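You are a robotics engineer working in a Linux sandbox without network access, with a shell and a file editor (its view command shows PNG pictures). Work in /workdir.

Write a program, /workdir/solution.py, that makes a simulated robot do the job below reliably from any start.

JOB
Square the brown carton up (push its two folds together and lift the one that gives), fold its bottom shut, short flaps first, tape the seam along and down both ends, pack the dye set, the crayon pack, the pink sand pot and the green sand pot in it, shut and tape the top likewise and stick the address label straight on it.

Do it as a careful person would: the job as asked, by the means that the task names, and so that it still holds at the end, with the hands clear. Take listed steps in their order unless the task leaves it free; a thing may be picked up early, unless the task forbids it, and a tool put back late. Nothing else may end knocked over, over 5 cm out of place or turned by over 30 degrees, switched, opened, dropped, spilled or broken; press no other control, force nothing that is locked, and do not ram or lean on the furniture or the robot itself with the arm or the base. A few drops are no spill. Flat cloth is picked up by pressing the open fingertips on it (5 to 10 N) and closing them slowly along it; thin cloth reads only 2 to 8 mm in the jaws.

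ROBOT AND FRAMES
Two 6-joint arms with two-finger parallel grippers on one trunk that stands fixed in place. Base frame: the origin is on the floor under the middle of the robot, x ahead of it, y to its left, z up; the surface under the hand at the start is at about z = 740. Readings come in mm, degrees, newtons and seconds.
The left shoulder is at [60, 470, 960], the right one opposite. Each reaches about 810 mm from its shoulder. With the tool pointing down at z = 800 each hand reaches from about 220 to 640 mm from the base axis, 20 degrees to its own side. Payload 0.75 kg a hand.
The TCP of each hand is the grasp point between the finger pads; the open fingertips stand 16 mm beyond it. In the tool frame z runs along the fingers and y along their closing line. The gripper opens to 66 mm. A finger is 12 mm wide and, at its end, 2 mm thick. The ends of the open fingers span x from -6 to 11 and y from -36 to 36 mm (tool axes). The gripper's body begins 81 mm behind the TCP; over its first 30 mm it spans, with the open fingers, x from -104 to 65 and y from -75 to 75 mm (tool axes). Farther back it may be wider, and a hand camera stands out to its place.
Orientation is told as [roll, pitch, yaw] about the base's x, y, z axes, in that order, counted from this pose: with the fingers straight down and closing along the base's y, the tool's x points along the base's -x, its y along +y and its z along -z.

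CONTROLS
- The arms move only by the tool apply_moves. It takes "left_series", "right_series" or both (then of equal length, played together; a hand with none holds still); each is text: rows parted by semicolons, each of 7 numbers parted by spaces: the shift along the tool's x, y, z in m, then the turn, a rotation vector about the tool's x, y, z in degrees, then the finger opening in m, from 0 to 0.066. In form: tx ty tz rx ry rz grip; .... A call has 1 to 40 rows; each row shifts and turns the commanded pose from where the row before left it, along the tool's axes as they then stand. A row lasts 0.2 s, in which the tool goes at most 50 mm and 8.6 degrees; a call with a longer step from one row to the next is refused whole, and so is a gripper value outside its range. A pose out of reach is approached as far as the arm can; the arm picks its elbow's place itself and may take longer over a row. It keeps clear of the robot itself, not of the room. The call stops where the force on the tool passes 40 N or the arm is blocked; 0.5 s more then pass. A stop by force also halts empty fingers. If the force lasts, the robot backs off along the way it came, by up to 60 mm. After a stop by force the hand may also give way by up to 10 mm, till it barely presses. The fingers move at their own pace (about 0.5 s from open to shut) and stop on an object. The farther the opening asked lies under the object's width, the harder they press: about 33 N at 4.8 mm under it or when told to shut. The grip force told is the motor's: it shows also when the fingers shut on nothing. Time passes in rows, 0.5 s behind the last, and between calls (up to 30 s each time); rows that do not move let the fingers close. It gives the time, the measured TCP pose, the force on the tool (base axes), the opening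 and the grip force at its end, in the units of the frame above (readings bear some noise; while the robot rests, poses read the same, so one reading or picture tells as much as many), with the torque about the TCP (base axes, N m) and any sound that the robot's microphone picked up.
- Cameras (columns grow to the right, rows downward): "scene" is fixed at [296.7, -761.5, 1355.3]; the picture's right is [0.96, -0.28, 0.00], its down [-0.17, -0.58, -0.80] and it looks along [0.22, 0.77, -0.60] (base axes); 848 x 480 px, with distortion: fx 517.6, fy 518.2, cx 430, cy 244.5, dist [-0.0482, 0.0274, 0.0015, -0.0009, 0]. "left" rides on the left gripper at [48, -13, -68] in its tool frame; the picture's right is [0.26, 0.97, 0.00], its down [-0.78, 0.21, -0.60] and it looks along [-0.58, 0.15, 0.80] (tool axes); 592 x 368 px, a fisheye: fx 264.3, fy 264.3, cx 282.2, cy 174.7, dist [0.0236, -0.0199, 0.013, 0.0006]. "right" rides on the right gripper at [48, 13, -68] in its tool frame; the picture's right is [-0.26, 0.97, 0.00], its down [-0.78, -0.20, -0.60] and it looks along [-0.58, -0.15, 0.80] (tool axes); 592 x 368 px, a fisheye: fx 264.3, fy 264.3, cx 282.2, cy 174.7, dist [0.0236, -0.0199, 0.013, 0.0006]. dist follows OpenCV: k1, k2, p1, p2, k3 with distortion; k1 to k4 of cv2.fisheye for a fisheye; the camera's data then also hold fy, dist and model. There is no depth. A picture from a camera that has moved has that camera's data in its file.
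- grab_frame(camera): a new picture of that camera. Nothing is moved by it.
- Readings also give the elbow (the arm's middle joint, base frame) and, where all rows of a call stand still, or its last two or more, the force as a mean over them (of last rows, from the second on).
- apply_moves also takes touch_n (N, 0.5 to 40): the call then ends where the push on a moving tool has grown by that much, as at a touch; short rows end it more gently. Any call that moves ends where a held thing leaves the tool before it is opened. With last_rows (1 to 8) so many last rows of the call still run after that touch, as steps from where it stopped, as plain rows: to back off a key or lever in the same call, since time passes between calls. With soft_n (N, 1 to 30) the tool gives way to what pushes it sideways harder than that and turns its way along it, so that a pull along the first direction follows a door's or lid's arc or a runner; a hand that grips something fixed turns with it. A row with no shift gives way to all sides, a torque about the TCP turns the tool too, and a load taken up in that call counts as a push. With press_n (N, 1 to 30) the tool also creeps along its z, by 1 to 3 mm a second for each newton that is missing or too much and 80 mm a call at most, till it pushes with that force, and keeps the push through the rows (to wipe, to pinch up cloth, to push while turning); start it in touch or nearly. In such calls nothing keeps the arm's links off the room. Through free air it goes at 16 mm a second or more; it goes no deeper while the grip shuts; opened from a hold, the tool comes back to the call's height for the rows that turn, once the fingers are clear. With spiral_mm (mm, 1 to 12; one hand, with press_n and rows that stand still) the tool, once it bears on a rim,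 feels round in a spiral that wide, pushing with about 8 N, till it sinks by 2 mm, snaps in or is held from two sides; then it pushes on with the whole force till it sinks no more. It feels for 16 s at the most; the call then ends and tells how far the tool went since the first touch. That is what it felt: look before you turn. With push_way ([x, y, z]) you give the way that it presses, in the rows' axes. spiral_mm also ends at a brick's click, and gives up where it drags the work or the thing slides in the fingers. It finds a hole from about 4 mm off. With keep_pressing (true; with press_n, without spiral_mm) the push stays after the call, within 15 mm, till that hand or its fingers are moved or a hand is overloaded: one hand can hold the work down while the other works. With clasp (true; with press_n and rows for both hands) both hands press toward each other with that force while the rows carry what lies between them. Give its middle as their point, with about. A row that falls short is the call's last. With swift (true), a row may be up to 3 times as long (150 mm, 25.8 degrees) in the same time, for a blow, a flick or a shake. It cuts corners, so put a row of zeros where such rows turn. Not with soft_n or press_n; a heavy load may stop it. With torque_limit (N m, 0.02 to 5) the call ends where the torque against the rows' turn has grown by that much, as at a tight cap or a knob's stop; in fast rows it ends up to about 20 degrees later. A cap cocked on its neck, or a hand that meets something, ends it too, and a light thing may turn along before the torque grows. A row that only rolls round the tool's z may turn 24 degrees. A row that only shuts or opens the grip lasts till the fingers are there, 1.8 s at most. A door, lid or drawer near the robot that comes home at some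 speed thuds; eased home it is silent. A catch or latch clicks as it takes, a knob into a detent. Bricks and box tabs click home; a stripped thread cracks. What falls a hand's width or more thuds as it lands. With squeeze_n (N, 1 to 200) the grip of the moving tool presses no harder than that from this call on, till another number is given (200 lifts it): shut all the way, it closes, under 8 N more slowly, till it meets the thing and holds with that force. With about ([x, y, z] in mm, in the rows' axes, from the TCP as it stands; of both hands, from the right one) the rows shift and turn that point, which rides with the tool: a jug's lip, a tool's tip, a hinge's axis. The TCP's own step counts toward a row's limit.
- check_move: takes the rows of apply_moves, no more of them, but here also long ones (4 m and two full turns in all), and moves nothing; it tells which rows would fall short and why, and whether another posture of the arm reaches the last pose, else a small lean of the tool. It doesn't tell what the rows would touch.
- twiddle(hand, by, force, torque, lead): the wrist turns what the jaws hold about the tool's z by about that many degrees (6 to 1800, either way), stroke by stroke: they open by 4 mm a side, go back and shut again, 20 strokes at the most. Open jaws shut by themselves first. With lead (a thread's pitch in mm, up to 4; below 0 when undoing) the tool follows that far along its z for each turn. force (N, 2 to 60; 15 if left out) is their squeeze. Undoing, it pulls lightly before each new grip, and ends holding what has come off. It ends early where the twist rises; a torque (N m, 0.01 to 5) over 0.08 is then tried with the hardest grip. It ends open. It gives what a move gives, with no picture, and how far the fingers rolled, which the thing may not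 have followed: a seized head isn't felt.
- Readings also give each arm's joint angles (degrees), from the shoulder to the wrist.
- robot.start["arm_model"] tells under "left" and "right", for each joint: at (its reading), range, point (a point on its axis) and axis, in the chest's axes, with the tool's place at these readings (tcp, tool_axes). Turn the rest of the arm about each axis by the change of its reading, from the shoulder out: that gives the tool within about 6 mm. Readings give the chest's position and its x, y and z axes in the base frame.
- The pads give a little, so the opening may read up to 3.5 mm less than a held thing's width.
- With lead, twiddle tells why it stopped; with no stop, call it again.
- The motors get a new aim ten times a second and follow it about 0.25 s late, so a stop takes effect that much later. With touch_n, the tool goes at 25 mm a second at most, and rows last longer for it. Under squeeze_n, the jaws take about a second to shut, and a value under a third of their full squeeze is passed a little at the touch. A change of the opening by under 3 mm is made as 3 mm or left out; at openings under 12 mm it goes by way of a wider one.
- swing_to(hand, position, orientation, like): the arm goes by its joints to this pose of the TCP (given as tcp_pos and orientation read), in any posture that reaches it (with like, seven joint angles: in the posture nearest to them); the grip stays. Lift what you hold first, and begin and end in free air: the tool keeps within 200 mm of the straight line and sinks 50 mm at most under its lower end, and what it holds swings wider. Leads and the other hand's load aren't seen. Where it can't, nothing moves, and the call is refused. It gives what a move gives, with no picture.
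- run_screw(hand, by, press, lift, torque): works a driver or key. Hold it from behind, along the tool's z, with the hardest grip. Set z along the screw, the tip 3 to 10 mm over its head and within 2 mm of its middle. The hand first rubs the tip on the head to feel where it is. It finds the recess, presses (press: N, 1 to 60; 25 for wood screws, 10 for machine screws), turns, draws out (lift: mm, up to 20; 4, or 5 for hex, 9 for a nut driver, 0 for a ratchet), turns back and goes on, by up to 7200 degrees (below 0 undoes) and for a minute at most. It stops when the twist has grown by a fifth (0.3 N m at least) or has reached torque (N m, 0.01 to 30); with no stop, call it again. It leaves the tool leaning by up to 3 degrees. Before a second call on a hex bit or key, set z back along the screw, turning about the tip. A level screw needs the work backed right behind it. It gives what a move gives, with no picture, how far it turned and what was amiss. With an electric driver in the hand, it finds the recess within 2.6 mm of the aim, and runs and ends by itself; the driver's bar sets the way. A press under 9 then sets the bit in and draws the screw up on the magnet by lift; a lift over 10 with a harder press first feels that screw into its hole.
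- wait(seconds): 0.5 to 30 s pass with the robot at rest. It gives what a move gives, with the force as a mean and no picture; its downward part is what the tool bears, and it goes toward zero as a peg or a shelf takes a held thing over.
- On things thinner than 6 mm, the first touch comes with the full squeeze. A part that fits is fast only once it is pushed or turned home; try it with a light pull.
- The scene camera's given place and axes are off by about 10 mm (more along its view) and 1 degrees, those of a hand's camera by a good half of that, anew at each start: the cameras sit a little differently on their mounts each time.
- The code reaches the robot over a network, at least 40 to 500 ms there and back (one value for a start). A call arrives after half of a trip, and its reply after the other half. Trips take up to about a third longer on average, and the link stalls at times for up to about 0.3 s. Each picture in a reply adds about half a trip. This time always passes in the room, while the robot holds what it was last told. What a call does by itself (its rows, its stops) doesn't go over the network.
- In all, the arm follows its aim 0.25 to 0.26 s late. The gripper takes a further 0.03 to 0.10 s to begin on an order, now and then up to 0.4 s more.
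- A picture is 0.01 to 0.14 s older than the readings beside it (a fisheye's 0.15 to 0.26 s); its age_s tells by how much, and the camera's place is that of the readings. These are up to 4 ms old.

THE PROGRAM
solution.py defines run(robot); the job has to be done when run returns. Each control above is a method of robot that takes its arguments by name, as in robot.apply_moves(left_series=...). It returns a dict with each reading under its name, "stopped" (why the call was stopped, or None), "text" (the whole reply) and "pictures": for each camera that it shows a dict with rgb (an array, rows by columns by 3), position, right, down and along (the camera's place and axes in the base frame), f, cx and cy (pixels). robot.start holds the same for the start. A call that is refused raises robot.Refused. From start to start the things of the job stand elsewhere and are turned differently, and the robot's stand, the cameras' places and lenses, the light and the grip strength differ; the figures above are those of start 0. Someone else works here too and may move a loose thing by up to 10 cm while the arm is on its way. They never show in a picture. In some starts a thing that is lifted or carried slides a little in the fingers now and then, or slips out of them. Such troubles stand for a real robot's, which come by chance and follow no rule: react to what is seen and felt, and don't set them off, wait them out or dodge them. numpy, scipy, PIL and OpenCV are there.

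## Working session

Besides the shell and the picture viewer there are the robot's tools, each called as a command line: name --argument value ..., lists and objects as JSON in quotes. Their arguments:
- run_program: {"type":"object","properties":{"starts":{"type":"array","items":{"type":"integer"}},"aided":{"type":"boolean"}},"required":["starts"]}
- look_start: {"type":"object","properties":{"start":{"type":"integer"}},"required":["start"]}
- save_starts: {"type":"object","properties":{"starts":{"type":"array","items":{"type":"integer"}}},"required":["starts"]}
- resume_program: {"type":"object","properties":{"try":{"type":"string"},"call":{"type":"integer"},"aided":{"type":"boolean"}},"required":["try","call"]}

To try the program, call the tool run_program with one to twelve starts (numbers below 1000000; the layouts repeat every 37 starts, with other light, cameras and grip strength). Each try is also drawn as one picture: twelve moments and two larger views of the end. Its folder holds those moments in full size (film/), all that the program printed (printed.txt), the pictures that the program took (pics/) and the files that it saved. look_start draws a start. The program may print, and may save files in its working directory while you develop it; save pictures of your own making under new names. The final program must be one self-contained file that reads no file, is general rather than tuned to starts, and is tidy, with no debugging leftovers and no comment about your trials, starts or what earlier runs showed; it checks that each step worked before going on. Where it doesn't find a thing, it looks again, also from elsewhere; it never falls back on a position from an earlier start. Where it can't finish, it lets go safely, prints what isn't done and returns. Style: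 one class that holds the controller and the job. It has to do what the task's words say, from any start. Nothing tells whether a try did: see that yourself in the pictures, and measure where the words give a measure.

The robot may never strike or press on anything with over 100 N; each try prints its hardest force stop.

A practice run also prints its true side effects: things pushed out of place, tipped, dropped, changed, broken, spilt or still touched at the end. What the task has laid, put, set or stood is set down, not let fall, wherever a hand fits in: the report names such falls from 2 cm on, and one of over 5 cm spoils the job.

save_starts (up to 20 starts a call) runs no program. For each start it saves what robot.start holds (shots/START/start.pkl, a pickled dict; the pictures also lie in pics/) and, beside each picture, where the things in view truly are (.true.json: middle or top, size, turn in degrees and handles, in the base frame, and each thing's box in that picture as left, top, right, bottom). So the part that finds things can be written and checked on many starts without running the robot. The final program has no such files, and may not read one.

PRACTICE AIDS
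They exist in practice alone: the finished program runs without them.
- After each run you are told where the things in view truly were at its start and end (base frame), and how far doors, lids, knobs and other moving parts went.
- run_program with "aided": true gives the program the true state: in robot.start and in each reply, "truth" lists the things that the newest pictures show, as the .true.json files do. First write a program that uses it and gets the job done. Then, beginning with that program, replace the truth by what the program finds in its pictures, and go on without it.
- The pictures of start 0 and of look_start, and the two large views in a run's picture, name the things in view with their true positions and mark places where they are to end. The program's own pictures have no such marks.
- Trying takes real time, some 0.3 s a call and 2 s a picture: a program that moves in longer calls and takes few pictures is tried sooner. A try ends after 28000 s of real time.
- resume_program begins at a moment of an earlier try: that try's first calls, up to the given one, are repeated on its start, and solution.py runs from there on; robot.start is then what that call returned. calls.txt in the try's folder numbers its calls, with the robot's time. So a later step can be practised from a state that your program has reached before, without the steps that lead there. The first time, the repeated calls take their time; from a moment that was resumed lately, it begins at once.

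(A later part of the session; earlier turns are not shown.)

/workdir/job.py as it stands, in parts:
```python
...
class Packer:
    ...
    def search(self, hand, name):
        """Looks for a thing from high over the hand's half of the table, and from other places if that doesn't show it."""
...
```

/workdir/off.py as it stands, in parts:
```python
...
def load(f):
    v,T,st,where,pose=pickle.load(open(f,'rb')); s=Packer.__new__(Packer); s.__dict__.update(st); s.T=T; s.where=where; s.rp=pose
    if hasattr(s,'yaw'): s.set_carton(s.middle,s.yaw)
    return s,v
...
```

View /workdir/v/a.png

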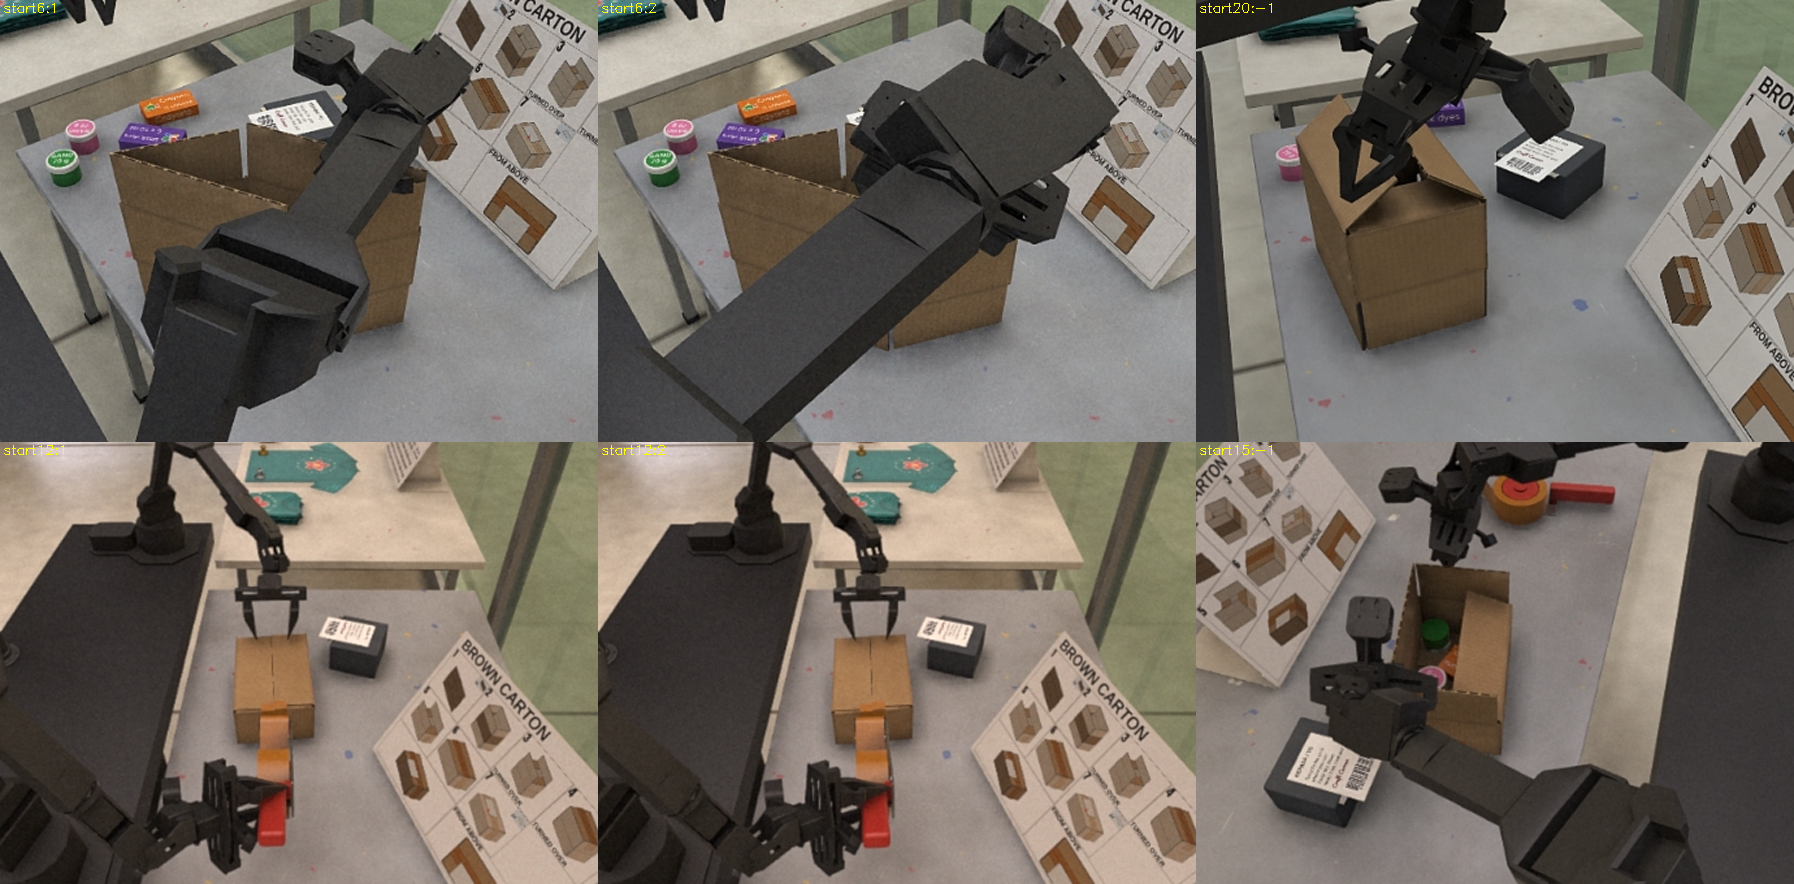

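```bash
cd /workdir && ./lg2 085_start12 122 150 160 | grep -v "look_at\|let_go"; ./lg2 085_start12 170 176 160; ./lg2 085_start12 190 222 160 | grep -E "square_up:81[5-9]|CARTON|stand_up:84"
```

```text
[122|225] square_up:796 l 408,7,744 e 1,-2,3 g66 F17 r 453,-375,749 e 2,-0,7 g66 F22  
[123|226] square_up:794 l 407,9,755 e -0,-1,-1 g66 F9 r 453,-382,756 e 1,0,-2 g66 F4  
[124|228] square_up:796 l 410,7,745 e 2,-2,4 g66 F15 r 454,-383,749 e 2,-1,7 g66 F23  
[125|229] square_up:794 l 408,8,755 e 0,-2,-1 g66 F8 r 453,-389,756 e -0,0,-2 g66 F4  
[126|230] square_up:796 l 410,6,745 e 2,-3,4 g66 F12 r 455,-390,749 e 2,-1,7 g66 F24  
[127|232] square_up:805 l 403,-0,745 e -5,-6,0 g66 F16 r 446,-371,751 e -7,16,2 g66 F14   | 428,-186,746 y-84 t0 
[128|234] square_up:811 r 448,-368,775 e -4,13,2 g66 F16   | 427,-186,758 y-84 t4 
[129|236] square_up:813 l 405,2,745 e -3,-4,0 g66 F8 r 449,-362,817 e -1,2,0 g66 F10   | 426,-182,780 y-84 t10 
[130|238] square_up:814 l 407,2,746 e -1,-3,1 g66 F8 r 451,-349,857 e 5,-19,-0 g66 F14   | 424,-176,800 y-85 t17 
[131|241] square_up:815 l 409,3,754 e 1,3,-2 g66 F10   | 424,-169,800 y-85 t17 
[132|244] square_up:816 l 414,8,767 e 6,0,11 g66 F2 r 461,-299,894 e 27,-77,3 g66 F2 stopped in row 12 (right hand): the arm was blocked (hand on something outs
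TROUBLE 132 stopped in row 12 (right hand): the arm was blocked (hand on something outside); the commanded pose  ['open_up:1556', 'square_up:816']
TROUBLE 147 the carton isn't where and as it should be ['find_carton:109', 'find_carton:749']
   CARTON lying guess [ 420.9 -107.6  -83.5] seen [422.9 -67.1 -83.5   3. ] err [ 1.9 -0.1 -0.5] share 0.85 430,-141,746 y-83 t0 
[170|295] square_up:805 l 396,11,745 e -3,-2,0 g66 F17 r 439,-360,751 e -8,19,2 g66 F15   | 422,-176,746 y-83 t0 
[171|297] square_up:811 r 440,-358,774 e -6,15,1 g66 F15   | 423,-175,758 y-83 t4 
[172|299] square_up:813 l 396,11,745 e -3,-3,1 g66 F10 r 442,-352,818 e -3,3,1 g66 F9   | 422,-172,780 y-84 t10 
[173|301] square_up:814 l 398,11,746 e -1,-3,1 g66 F11 r 446,-341,857 e 6,-19,0 g66 F15   | 419,-167,800 y-84 t17 
[174|304] square_up:815 l 400,10,754 e -0,2,-2 g66 F8   | 418,-162,800 y-85 t17 
[175|307] square_up:816 l 408,19,766 e 9,4,10 g66 F4 r 456,-290,897 e 29,-76,5 g66 F2 stopped in row 13 (right hand): the arm was blocked (hand on something out
TROUBLE 175 stopped in row 13 (right hand): the arm was blocked (hand on something outside); the commanded pose  ['open_up:1556', 'square_up:816']
   CARTON lying guess [412.9 -99.6 -83. ] seen [410.9 -63.1 -83.    3. ] err [-5.1 -0.1  1. ] share 0.85 424,-138,746 y-84 t0 
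   CARTON lying guess [ 410.9 -105.6  -83. ] seen [ 422.4 -101.6  -86.     4. ] err [ 2.4  0.4 -1. ] share 0.88 426,-176,746 y-85 t0 
[217|366] square_up:815 l 411,4,753 e -3,-2,-2 g66 F2   | 423,-162,804 y-86 t3 lw49
[218|370] square_up:816 l 410,12,753 e -5,-2,-3 g66 F8 r 428,-206,896 e -3,10,6 g66 F9   | 418,-100,825 y-86 t3 lw96
[219|380] square_up:817   | 418,-98,826 y-85 t4 lw98
[220|384] square_up:818 r 444,-390,817 e 1,-1,0 g66 F6   | 421,-160,801 y-86 t4 lw46
[221|386] square_up:819 l 412,59,946 e 1,1,2 g66 F3 r 444,-409,967 e -0,-1,1 g66 F4   | 420,-157,796 y-85 t0 lw44
```

```bash
cd /workdir && ./lg2 085_start15 626 705 170 | grep -v "look_at\|let_go\|search\|hover"; grep -E "STATION|PLACE" runs/085_start15/log.txt runs/085_start12/log.txt
```

```text
[626|1420] lay_strip:1187 l 398,60,978 e -1,-1,2 g66 F3   | 413,-8,864 y101 t90 bbf90 fbf90 ftf4 lbf91 lw87 rbf94
STEP 5 packing call 626 wall 3979 cpu 28
   CARTON bottom guess [411.  -18.5 -81.8] seen [410.5 -13.5 -80.5   2. ] err [-2.5 -5.5 -1.5] share 0.81 413,-8,864 y101 t90 bbf90 fbf90 ftf4 lbf91 lw87 rbf94
[631|1426] turn_over:1209 l 360,171,1017 e -1,-0,3 g66 F5 r 363,-207,1014 e 2,1,0 g66 F5  
[632|1432] turn_over:1209 l 385,142,903 e 0,-1,3 g66 F3 r 438,-169,899 e 1,1,-1 g66 F3  
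[633|1434] turn_over:1210 l 390,112,854 e 1,-1,4 g66 F5 r 434,-140,850 e 2,0,-0 g66 F6  
[634|1435] turn_over:1211 l 389,112,851 e -1,-1,1 g66 F5  
[635|1437] turn_over:1212 l 393,101,850 e 1,1,0 g66 F14 r 433,-128,850 e 4,-0,0 g66 F12   | 417,-8,864 y101 t90 bbf90 fbf90 ftf4 lbf91 lw87 rbf94
[636|1438] turn_over:1213 l 389,98,880 e -2,-2,0 g66 F7 r 430,-126,878 e 1,1,-2 g66 F11   | 414,-9,892 y101 t90 bbf90 fbf90 ftf4 lbf91 lw87 rbf94
[637|1440] turn_over:1215 l 390,97,924 e -5,-4,-1 g66 F7 r 428,-126,923 e 2,2,-2 g66 F9   | 413,-8,938 y100 t90 bbf90 fbf90 ftf4 lbf91 lw87 rbf94
[638|1448] turn_over:1217 l 394,98,929 e -1,-3,4 g66 F7 r 426,-125,927 e -1,3,2 g66 F7   | 410,-8,914 y96 t89 bbf90 fbf90 ftf4 lbf90 lw87 rbf92
[639|1452] turn_over:1219 l 384,152,816 e -3,-2,0 g66 F11 r 419,-73,816 e 0,2,-0 g66 F12   | 400,46,802 y98 t88 bbf90 fbf90 ftf4 lbf90 lw87 rbf92
[640|1454] turn_over:1220 l 383,169,806 e -2,-0,-1 g66 F6 r 423,-90,806 e 1,1,-1 g66 F7   | 400,45,790 y98 t90 bbf90 fbf90 ftf4 lbf90 lw87 rbf92
[641|1457] turn_over:1221 l 378,211,930 e -1,-1,-0 g66 F3 r 431,-131,930 e 3,1,-0 g66 F5  
   CARTON open guess [403.   39.5 -82. ] seen [402.   33.5 -82.5   0. ] err [  1.5 -11.5  -0.5] share 0.78 400,45,790 y98 t90 bbf90 fbf90 lbf90 lw87 rbf92
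   SEEN crayon pack [611.  366.  -10.5] err [ 12.  -12.   -0.5] 0.82
[649|1470] carry:1271 l 640,360,752 e 1,-1,3 g66 F2  
[650|1472] carry:1274 l 640,360,750 e 1,-1,2 g52 F3  
[651|1474] carry:1275 l 639,360,810 e 1,-1,2 g52 F5  
[652|1475] bring:1259 l 639,360,946 e 0,-1,3 g52 F4  
[653|1480] bring:1259 l 449,-6,943 e -1,-1,0 g52 F8  
[654|1482] bring:1260 l 456,-18,837 e 5,-13,40 g51 F29   | 451,36,790 y115 t90 bbf90 fbf90 lbf90 lw87 rbf91
[655|1483] set_down:446 l 459,-21,839 e 9,-16,73 g51 F5 stopped in row 4 (left hand): the force on the tool passed its limit at 40 N (the readings are from after the stop
TROUBLE 655 stopped in row 4 (left hand): the force on the tool passed its limit at 40 N (the readings are from  ['bring:1262', 'set_down:448']
[657|1485] bring:1259 l 457,-21,937 e -2,0,-6 g51 F4   | 454,34,790 y113 t90 bbf90 fbf90 lbf90 lw87 rbf91
[659|1490] bring:1259 l 639,364,943 e 1,3,0 g51 F7  
[660|1493] bring:1260 l 639,364,777 e 0,3,-2 g51 F2  
[661|1495] set_down:446 l 640,364,752 e 2,3,4 g51 F14  
[662|1496] transfer:1289 l 641,364,749 e 3,3,1 g62 F2  
[663|1499] transfer:1290 l 639,360,946 e 1,-0,3 g62 F3  
   SEEN crayon pack [678.  355.  -11.5] err [  1.  -10.    0.5] 0.41
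   SEEN crayon pack [689.  352.5 -12. ] err [ 12.  -12.5   0. ] 0.84
[680|1527] carry:1271 l 715,348,748 e -1,1,-0 g66 F12  
[681|1529] carry:1274 l 718,348,749 e 2,2,1 g51 F4  
[682|1531] carry:1275 l 716,347,809 e -0,0,0 g51 F6  
[683|1532] bring:1259 l 713,347,942 e 0,-0,-1 g51 F5  
[684|1537] bring:1259 l 449,-6,941 e -1,-1,-2 g51 F10  
[685|1539] bring:1260 l 468,-11,835 e 17,-6,38 g51 F26   | 443,24,790 y106 t90 bbf90 fbf90 ftf22 lbf90 lw87 rbf91
[686|1541] set_down:446 l 474,-7,804 e 23,-3,37 g51 F27   | 426,20,803 y106 t79 bbf90 fbf90 ftf71 lbf90 lw87 rbf91
[687|1542] transfer:1289 l 473,-7,804 e 23,-3,37 g61 F26   | 426,20,802 y105 t80 bbf90 fbf90 ftf72 lbf90 lw87 rbf91
[688|1545] transfer:1290 l 449,-7,945 e -2,-2,2 g62 F4   | 412,18,790 y104 t90 bbf90 fbf90 ftf37 lbf90 lw87 rbf91
   SEEN dye set [548. 469.  -1.] err [ 8. -9. -1.] 0.65
[692|1554] carry:1271 l 575,469,753 e -1,0,-2 g66 F4  
[693|1556] carry:1274 l 575,469,753 e -1,0,-2 g49 F4  
[694|1558] carry:1275 l 575,470,812 e -1,1,-3 g49 F6  
[695|1560] bring:1259 l 577,469,943 e 1,1,-0 g49 F5  
[696|1564] bring:1259 l 438,53,941 e -2,-1,-2 g49 F9  
[697|1567] bring:1260 l 446,44,835 e 7,-10,39 g49 F34   | 412,18,790 y104 t90 bbf90 fbf90 ftf98 lbf90 lw87 rbf91 rtf7
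[698|1568] set_down:446 l 446,37,836 e 6,-18,70 g49 F4 stopped in row 4 (left hand): the force on the tool passed its limit at 40 N (the readings are from after the stop)
TROUBLE 698 stopped in row 4 (left hand): the force on the tool passed its limit at 40 N (the readings are from  ['bring:1262', 'set_down:448']
[700|1570] bring:1259 l 446,39,939 e -0,2,-4 g49 F5   | 412,18,790 y104 t90 bbf90 fbf90 ftf53 lbf90 lw87 rbf91
[702|1576] bring:1259 l 576,470,941 e -0,1,-2 g49 F7  
[703|1578] bring:1260 l 576,470,784 e -0,2,-1 g49 F2  
[704|1580] set_down:446 l 576,470,755 e -0,1,0 g49 F7  
[705|1581] transfer:1289 l 575,469,754 e -1,1,-1 g62 F4  
runs/085_start15/log.txt:PLACE [ 457.  -108.5  -90. ] -> [480. -40. -83.]
runs/085_start15/log.txt:STATION [410. -10.   0.] 50
runs/085_start12/log.txt:PLACE [ 391.  -266.   -83.5] -> [ 420. -180.  -83.]
runs/085_start12/log.txt:STATION [380. -40.   0.] 60
```

```bash
cd /workdir && export OMP_NUM_THREADS=1 && cat > t.py <<'E'
from off import *
S=pickle.load(open('runs/085_start15/states.pkl','rb'))
for k in range(646,657):
    if k in S: t=pickle.loads(S[k])['T']['crayon pack']; print(k,t['centre'],t['yaw'],t['tilt'])
E
python3 t.py; grep -h "square_up:7[0-9]*" runs/083_start12/log.txt | sed -n 2,6p | cut -c1-140; grep -h -B0 "square_up:796" runs/085_start*/log.txt | awk '{print $4,$7,$8,$10,$13,$14}' | tr '\n' ';'; echo;  ./lg2 085_start15 538 564 175 | sed 's/|.*y/y/' | cut -c1-140
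```

```text
646 [599.0, 378.0, 751.0] -10.0 0
647 [599.0, 378.0, 751.0] -10.0 0
648 [599.0, 378.0, 751.0] -10.0 0
649 [673.0, 356.0, 751.0] -12.0 0
650 [676.0, 359.0, 751.0] -15.0 0
651 [676.0, 359.0, 811.0] -15.0 0
652 [676.0, 360.0, 946.0] -15.0 0
653 [492.0, 6.0, 948.0] 4.0 11
654 [493.0, 0.0, 858.0] 13.0 28
655 [496.0, -3.0, 861.0] 14.0 29
656 [496.0, -3.0, 861.0] 14.0 29
[151|276] square_up:769 l 407,8,795 e 1,1,0 g66 F3 r 450,-382,795 e -1,1,-0 g66 F2  
[152|277] square_up:770 l 408,7,754 e 1,2,-2 g66 F7 r 451,-379,759 e 1,1,1 g66 F5  
[153|278] square_up:771 l 406,3,757 e -1,-2,1 g66 F3  
[154|280] square_up:772 l 406,2,743 e -0,-1,2 g66 F9 r 451,-380,749 e 1,-1,7 g66 F24  
TROUBLE 154 the fingers aren't on the table beside the folds ['open_up:1448', 'square_up:774']
448,51,744 g66 F17 442,-335,744 g66 F5;     ;408,7,744 g66 F17 453,-375,749 g66 F22;     ;410,7,745 g66 F15 454,-383,749 g66 F23;     ;410,6,745 g66 F12 455,-390,749 g66 F24;     ;400,14,745 g66 F14 446,-368,749 g65 F25;     ;401,15,745 g66 F13 448,-375,749 g66 F23;     ;401,15,745 g66 F14 449,-382,749 g66 F20;     ;417,15,745 g66 F13 443,-371,749 g66 F23;     ;415,15,744 g66 F13 444,-377,749 g66 F22;     ;417,15,744 g66 F14 443,-386,748 g66 F22;     ;460,147,747 g66 F11 503,-235,744 g66 F11;     ;439,46,743 g65 F16 441,-340,744 g66 F15;     ;448,68,743 g66 F11 438,-319,746 g66 F18;     ;424,48,745 g66 F16 424,-338,748 g66 F21;     ;424,48,745 g66 F13 424,-346,747 g66 F22;     ;409,12,745 g66 F12 433,-374,745 g66 F18;     ;434,51,744 g66 F12 448,-336,745 g66 F15;     ;403,131,743 g66 F10 415,-254,745 g66 F18;     ;445,106,744 g66 F11 444,-279,746 g66 F19;
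[538|1237] tape_half:1131 r 474,-338,920 e 0,-1,-3 g22 F11  roller 156,-3,-26 RO 179,-38,7 
[539|1238] tape_half:1131 r 473,-336,924 e -1,1,2 g22 F8  roller 154,-7,-23 RO 180,-37,8 
[540|1240] dab:1106 r 471,-327,924 e -1,1,2 g22 F10  roller 145,-6,-23 RO 180,-36,8 
[541|1241] dab:1106 r 467,-316,923 e -4,8,0 g22 F10  roller 133,-14,-23 RO 180,-37,10 
[542|1242] dab:1106 r 465,-311,923 e -6,11,1 g22 F9  roller 128,-13,-23 RO 180,-36,8 
[543|1243] dab:1106 r 465,-309,924 e -6,10,1 g22 F10  roller 125,-14,-20 RO 180,-37,9 
[544|1244] dab:1106 r 466,-309,923 e -5,7,1 g22 F10  roller 126,-12,-22 RO 180,-37,9 
[545|1245] dab:1106 r 467,-309,923 e -3,4,1 g22 F11  roller 126,-10,-22 RO 179,-37,9 
[546|1246] dab:1106 r 468,-309,924 e -1,1,1 g22 F11  roller 126,-9,-24 RO 180,-35,11 
[547|1247] dab:1106 r 469,-308,924 e -0,-1,1 g22 F11  roller 126,-8,-25 RO 180,-34,13 rip
[548y101 t90 bbf90 fbf90 ftf4 lbf91 lw87 rbf9
[549|1254] tape_half:1134 r 456,-223,1130 e -0,-3,2 g22 F8  roller 141,-9,54 RO 176,-37,14 
[550|1256] tape_half:1136 r 452,-196,1115 e -1,-2,4 g22 F1  roller 111,-9,40 RO 177,-38,14 
[551|1257] tape_half:1137 r 453,-194,1110 e 0,-0,-1 g22 F8  roller 111,-7,34 RO 176,-37,12 
[552|1258] dab:1106 r 453,-193,1101 e 0,0,-1 g22 F1  roller 111,-6,26 RO 176,-37,11 
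[553|1260] dab:1106 r 452,-194,1094 e -0,-0,-6 g22 F2  roller 115,-12,17 RO 176,-38,14 
[554|1260] dab:1106 r 452,-194,1088 e -1,0,-9 g22 F1  roller 116,-11,11 RO 176,-38,12 
[555|1262] dab:1106 r 453,-195,1086 e 1,-1,-8 g22 F2  roller 119,-10,8 RO 176,-37,12 
[556|1262] dab:1106 r 453,-197,1083 e 1,-3,-8 g22 F1  roller 123,-10,4 RO 176,-37,12 
[557|1264] dab:1106 r 454,-197,1082 e 1,-4,-6 g22 F1  roller 122,-8,4 RO 175,-39,11 rip
[558|1265] tape_half:1141 r 464,-182,1087 e 13,-19,-1 g22 F12  roller 121,1,5 RO 175,-34,19 
[559|1269] tape_half:1145 r 460,-180,1076 e 9,-17,-10 g22 F11  roller 127,1,-9 RO 177,-28,11 rip
[560|1270] tape_half:1141 r 461,-184,1054 e 10,-17,-12 g25 F7  roller 126,-5,-31 RO 180,-1,20 rip
[561|1272] tape_half:1141 r 464,-162,1056 e 17,-25,-10 g27 F13  roller 129,-11,-36 RO 179,20,34 
[562|1275] tape_half:1145 r 462,-160,1052 e 14,-23,-12 g27 F14  roller 128,-17,-38 RO 178,22,38 
[563|1278] tape_half:1145 r 461,-160,1050 e 14,-23,-12 g27 F14  roller 128,-17,-41 RO 177,23,37 
[564y101 t90 bbf90 fbf90 ftf4 lbf91 lw87 rbf94
TROUBLE 564 the tape doesn't run ['lay_strip:1185', 'tape_half:1146']
```

```bash
cd /workdir && ./lg2 085_start12 768 789 175 | sed 's/|[^]]*y/y/' | cut -c1-125; ./lg2 085_start15 126 140 150
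```

```text
[768|1498] dab:1106 r 437,-324,852 e -5,8,0 g22 F11  roller 129,-6,-28 RO 176,-27,32 
[769|1499] dab:1106 r 437,-323,852 e -5,6,1 g22 F12  roller 127,-6,-27 RO 177,-27,33 
[770|1500] dab:1106 r 438,-323,852 e -3,4,1 g22 F11  roller 127,-3,-27 RO 177,-27,32 
[771|1501] dab:1106 r 440,-323,852 e -1,1,1 g22 F10  roller 127,0,-28 RO 176,-26,32 
[772|1502] dab:1106 r 441,-323,852 e 0,-2,1 g22 F12  roller 126,1,-29 RO 178,-25,34 rip
[773|1504] tape_half:1133 l 369,57,843 e 1,2,1 g65 F21 r 444,-355,935 e -1,-1,-2 g22 F10  roller 168,2,28 RO 177,-26,33 
[774|1508] tape_half:1134 r 432,-230,1061 e 1,-2,0 g22 F8  roller 139,4,55 RO 177,-28,33 
[775|1510] tape_half:1136 r 430,-203,1046 e 2,-2,3 g22 F2  roller 110,5,41 RO 177,-28,33 
[776|1511] tape_half:1137 r 428,-200,1043 e -0,1,-1 g22 F2  roller 109,3,38 RO 177,-26,30 
[777|1512] dab:1106 r 428,-201,1036 e 0,0,0 g22 F2  roller 109,4,30 RO 178,-27,30 
[778|1513] dab:1106 r 428,-201,1028 e -0,1,-4 g22 F2  roller 113,1,22 RO 177,-27,31 
[779|1514] dab:1106 r 427,-202,1022 e -1,-1,-7 g22 F1  roller 116,-1,15 RO 177,-28,31 
[780|1515] dab:1106 r 427,-202,1019 e -1,-1,-8 g22 F1  roller 116,-1,11 RO 178,-28,32 
[781|1515] dab:1106 r 427,-203,1017 e -1,-2,-7 g22 F2  roller 117,-1,9 RO 177,-29,32 
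[782|1516] dab:1106 r 428,-204,1015 e 0,-3,-6 g22 F1  roller 121,1,6 RO 178,-27,32 
[783|1517] dab:1106 r 429,-205,1013 e 1,-4,-4 g22 F3  roller 121,1,5 RO 177,-29,33 rip
[784|1519] tape_half:1141 r 433,-183,1009 e 5,-12,-9 g22 F10  roller 127,5,-8 RO 180,-8,36 rip
[785|1520] tape_half:1141 r 436,-180,996 e 9,-16,-9 g24 F5  roller 128,3,-22 RO 180,10,43 rip
[786|1522] tape_half:1141 r 439,-170,986 e 14,-24,-11 g26 F13  roller 129,3,-33 RO 178,24,50 
[787|1525] tape_half:1145 r 440,-174,983 e 15,-28,-12 g26 F16  roller 129,4,-35 RO 177,24,50 
[788|1528] tape_half:1145 r 441,-174,981 e 16,-28,-12 g26 F16  roller 129,5,-37 RO 177,25,49 
[789|1531] tape_half:1145 r 442,-173,979 e 17,-27,-12 g26 F15  roller 129,-0,-38 RO 176,24,55 
TROUBLE 789 the tape doesn't run ['lay_strip:1185', 'tape_half:1146']
[126|258] lock_square:891 l 407,131,968 e -1,0,1 g36 F3  
[127|262] lock_square:892 l 414,113,968 e 4,2,2 g36 F6 r 483,-16,958 e -5,4,-0 g2 F14   | 401,18,864 y-79 t90 lbf11 lw77
[128|266] lock_square:894 l 432,54,933 e 13,1,33 g36 F27 r 491,-21,957 e 3,-2,-1 g2 F11   | 410,-2,864 y-81 t90 btf4 lbf74 lw90
[129|271] lock_square:895   | 410,-2,864 y-81 t90 btf5 lbf74 lw89
[130|273] lock_square:897 l 410,116,971 e 0,-0,2 g36 F7 r 489,-19,958 e 1,0,-1 g2 F10   | 408,6,864 y-80 t90 lbf46 lw85
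[131|277] lock_square:894 l 424,51,922 e 6,-2,22 g35 F21 r 482,-10,957 e -7,9,-2 g2 F5   | 400,14,864 y-82 t90 lbf88 lw87
[132|282] lock_square:895   | 402,14,864 y-82 t90 lbf88 lw87
[133|284] lock_square:897 l 409,117,970 e -1,1,1 g36 F5 r 483,-13,958 e -5,7,-1 g2 F2   | 400,12,864 y-81 t90 lbf60 lw86
[134|288] lock_square:894 l 422,49,926 e 4,-5,26 g34 F24 r 478,-6,957 e -11,13,-1 g2 F11   | 398,18,864 y-82 t90 btf4 lbf85 lw87
[135|293] lock_square:895  
[136|295] lock_square:897 l 409,115,971 e -0,-1,2 g36 F6 r 480,-7,958 e -9,12,-1 g2 F15   | 398,16,864 y-81 t90 lbf60 lw86
TROUBLE 136 the walls don't come square ['lock_square:900']
[138|297] let_go:1472 l 408,116,970 e -2,0,1 g61 F5 r 488,-18,957 e -1,2,-2 g27 F6   | 398,16,864 y-81 t90 lbf59 lw86
[139|298] let_go:1473 l 409,116,1012 e -1,-1,3 g61 F5 r 481,-23,1004 e -1,1,5 g27 F3  
[140|299] let_go:1474 l 409,116,1024 e -0,-1,4 g61 F3 r 474,-29,1023 e -1,1,3 g27 F5  
```

```bash
cd /workdir && cat > t.py <<'E'
import re,glob
for d in sorted(glob.glob('runs/08[35]_start*')):
    L=[l for l in open(d+'/log.txt') if re.search(r'\] (dab|tape_half)',l) and 'roller' in l]
    out=[];i=0
    P=[(re.search(r'\] (\w+)',l)[1],tuple(map(int,re.search(r'roller (\S+)',l)[1].split(','))),'rip' in l) for l in L]
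    while i<len(P):
        if P[i][0]=='dab':
            j=i
            while j+1<len(P) and P[j+1][0]=='dab': j+=1
            if P[i][1][2]>0:
                s='%d,%d>%d,%d n%d%s'%(P[i-1][1][0],P[i-1][1][2],P[j][1][0],P[j][1][2],j-i+1,'' if P[j][2] else 'X')
                if j+1<len(P): s+=' nx%d,%d%s'%(P[j+1][1][0],P[j+1][1][2],'r'*P[j+1][2])
                out.append(s)
            i=j
        i+=1
    if out: print(d[5:].replace('start',''),' | '.join(out))
E
python3 t.py; ./lg2 085_start7 186 200 175 | sed 's/|[^]]*y/y/' | cut -c1-125
```

```text
083_11 101,22>99,12 n2 nx72,12r | 106,19>102,11 n2 nx74,11r | 108,19>102,13 n2 nx72,12r | 103,21>101,13 n2 nx75,12r
083_17 106,18>103,13 n2 nx74,12r
083_26 104,19>101,13 n2 nx74,13r | 104,17>101,12 n2 nx72,12r | 102,17>101,12 n1 nx73,12r | 101,18>97,13 n2 nx69,13r
083_3 100,22>101,12 n2 nx73,12r | 102,22>100,12 n2 nx74,11r | 99,12>93,11 n1 nx64,11r
083_33 106,21>103,13 n2 nx75,12r | 108,21>108,13 n2 nx78,13r | 102,20>104,11 n2 nx71,12r | 103,21>105,12 n2 nx73,13r
083_34 108,18>105,12 n2 nx78,12r | 103,18>99,12 n2 nx72,13r | 107,18>105,12 n2 nx73,12r | 103,16>97,13 n2 nx71,12r
083_4 103,19>99,11 n2 nx70,12r | 104,20>103,12 n2 nx72,12r | 103,18>102,12 n2 nx71,12r | 103,18>101,12 n2 nx71,13r
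083_6 105,21>101,13 n2 nx73,13r | 108,20>103,13 n2 nx75,13r
083_7 101,20>100,12 n2 nx73,12r | 101,20>96,13 n2 nx70,12r
083_9 101,19>98,12 n2 nx72,11r | 103,21>102,13 n2 nx73,12r
085_0 105,29>105,14 n3 nx80,13 | 102,25>103,13 n2 nx75,14r | 102,30>106,13 n3 nx77,13r | 102,19>99,12 n2 nx70,11r
085_12 115,35>127,-8 n10X nx204,-66 | 112,33>114,13 n3 nx86,12 | 108,35>126,-9 n10X nx207,-63 | 114,39>129,-6 n10X nx202,-64 | 109,35>109,12 n5 nx78,13 | 109,38>121,5 n7 nx127,-8r | 103,41>110,11 n7 nx76,12r
085_15 106,33>111,11 n5 nx80,11r | 111,34>122,4 n6 nx121,5 | 108,31>111,12 n3 nx83,12
085_17 106,25>106,12 n3 nx77,12r | 106,30>106,13 n4 nx79,12r
085_22 104,33>107,12 n4 nx80,12 | 107,30>106,13 n4 nx77,12r
085_3 108,28>106,13 n4 nx77,13r | 106,25>107,12 n2 nx78,12r | 106,33>110,10 n5 nx77,13r | 102,26>101,12 n3 nx75,13r
085_7 103,16>97,12 n2 nx69,12r | 105,27>107,12 n2 nx78,12 | 107,26>110,12 n4 nx76,13r | 99,26>98,13 n3 nx68,13r
[186|432] tape_half:1141 r 428,-81,1068 e 1,-2,-0 g22 F7  roller -24,-1,12 RO 177,-43,30 rip
[187|434] tape_half:1148 r 425,-82,1099 e -1,-1,-1 g22 F8  roller -22,-0,40 RO 179,-39,24 
[188|437] tape_half:1149 r 446,-160,1022 e 7,-6,10 g22 F5  roller -6,11,62 RO 180,-34,24 
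[189|440] tape_half:1150 r 479,-361,1029 e -0,-0,-0 g22 F7  roller 198,-5,63 RO 183,-32,22 snap
[190|441] put_gun:1069 r 470,-357,1017 e -1,2,-1 g22 F7  roller 192,-13,48 RO 183,-31,22 
[191|446] put_gun:1069 r 437,-375,821 e 1,-0,1 g22 F8  roller 198,8,-64 RO 183,-39,29 
[192|453] put_gun:1071 r 425,-469,823 e 0,1,2 g22 F5  roller 506,120,-61 RO 188,-29,29 
[193|455] put_gun:1072 r 413,-471,794 e 0,1,3 g22 F2  roller 505,109,-90 RO 188,-29,29 
[194|457] set_down:446 r 402,-473,749 e -4,0,-2 g22 F2  roller 505,97,-139 RO 188,-28,28 
[195|459] leave_gun:1082 r 401,-472,749 e -4,1,-2 g46 F2  roller 505,97,-145 RO 188,-29,22 
[196|462] leave_gun:1084 r 405,-471,901 e -0,2,1 g46 F4  
[197|463] lay_strip:1187 l 365,79,977 e -0,-1,1 g66 F5   y-76 t90 bbf90 fbf90 lbf95 lw87 rbf95
[198|465] look_at:734 l 367,78,980 e 2,-2,5 g66 F3 r 404,-473,976 e -1,0,2 g46 F3  
[199|468] look_at:734 l 330,191,1017 e -0,-0,3 g66 F5 r 331,-187,1015 e 0,2,2 g66 F5  
   CARTON bottom guess [380.5   1.5 -79. ] seen [380.5   3.5 -78.5   0. ] err [-4.  -1.5 -2.5] share 0.88 384,5,864 y-76 t90 
```

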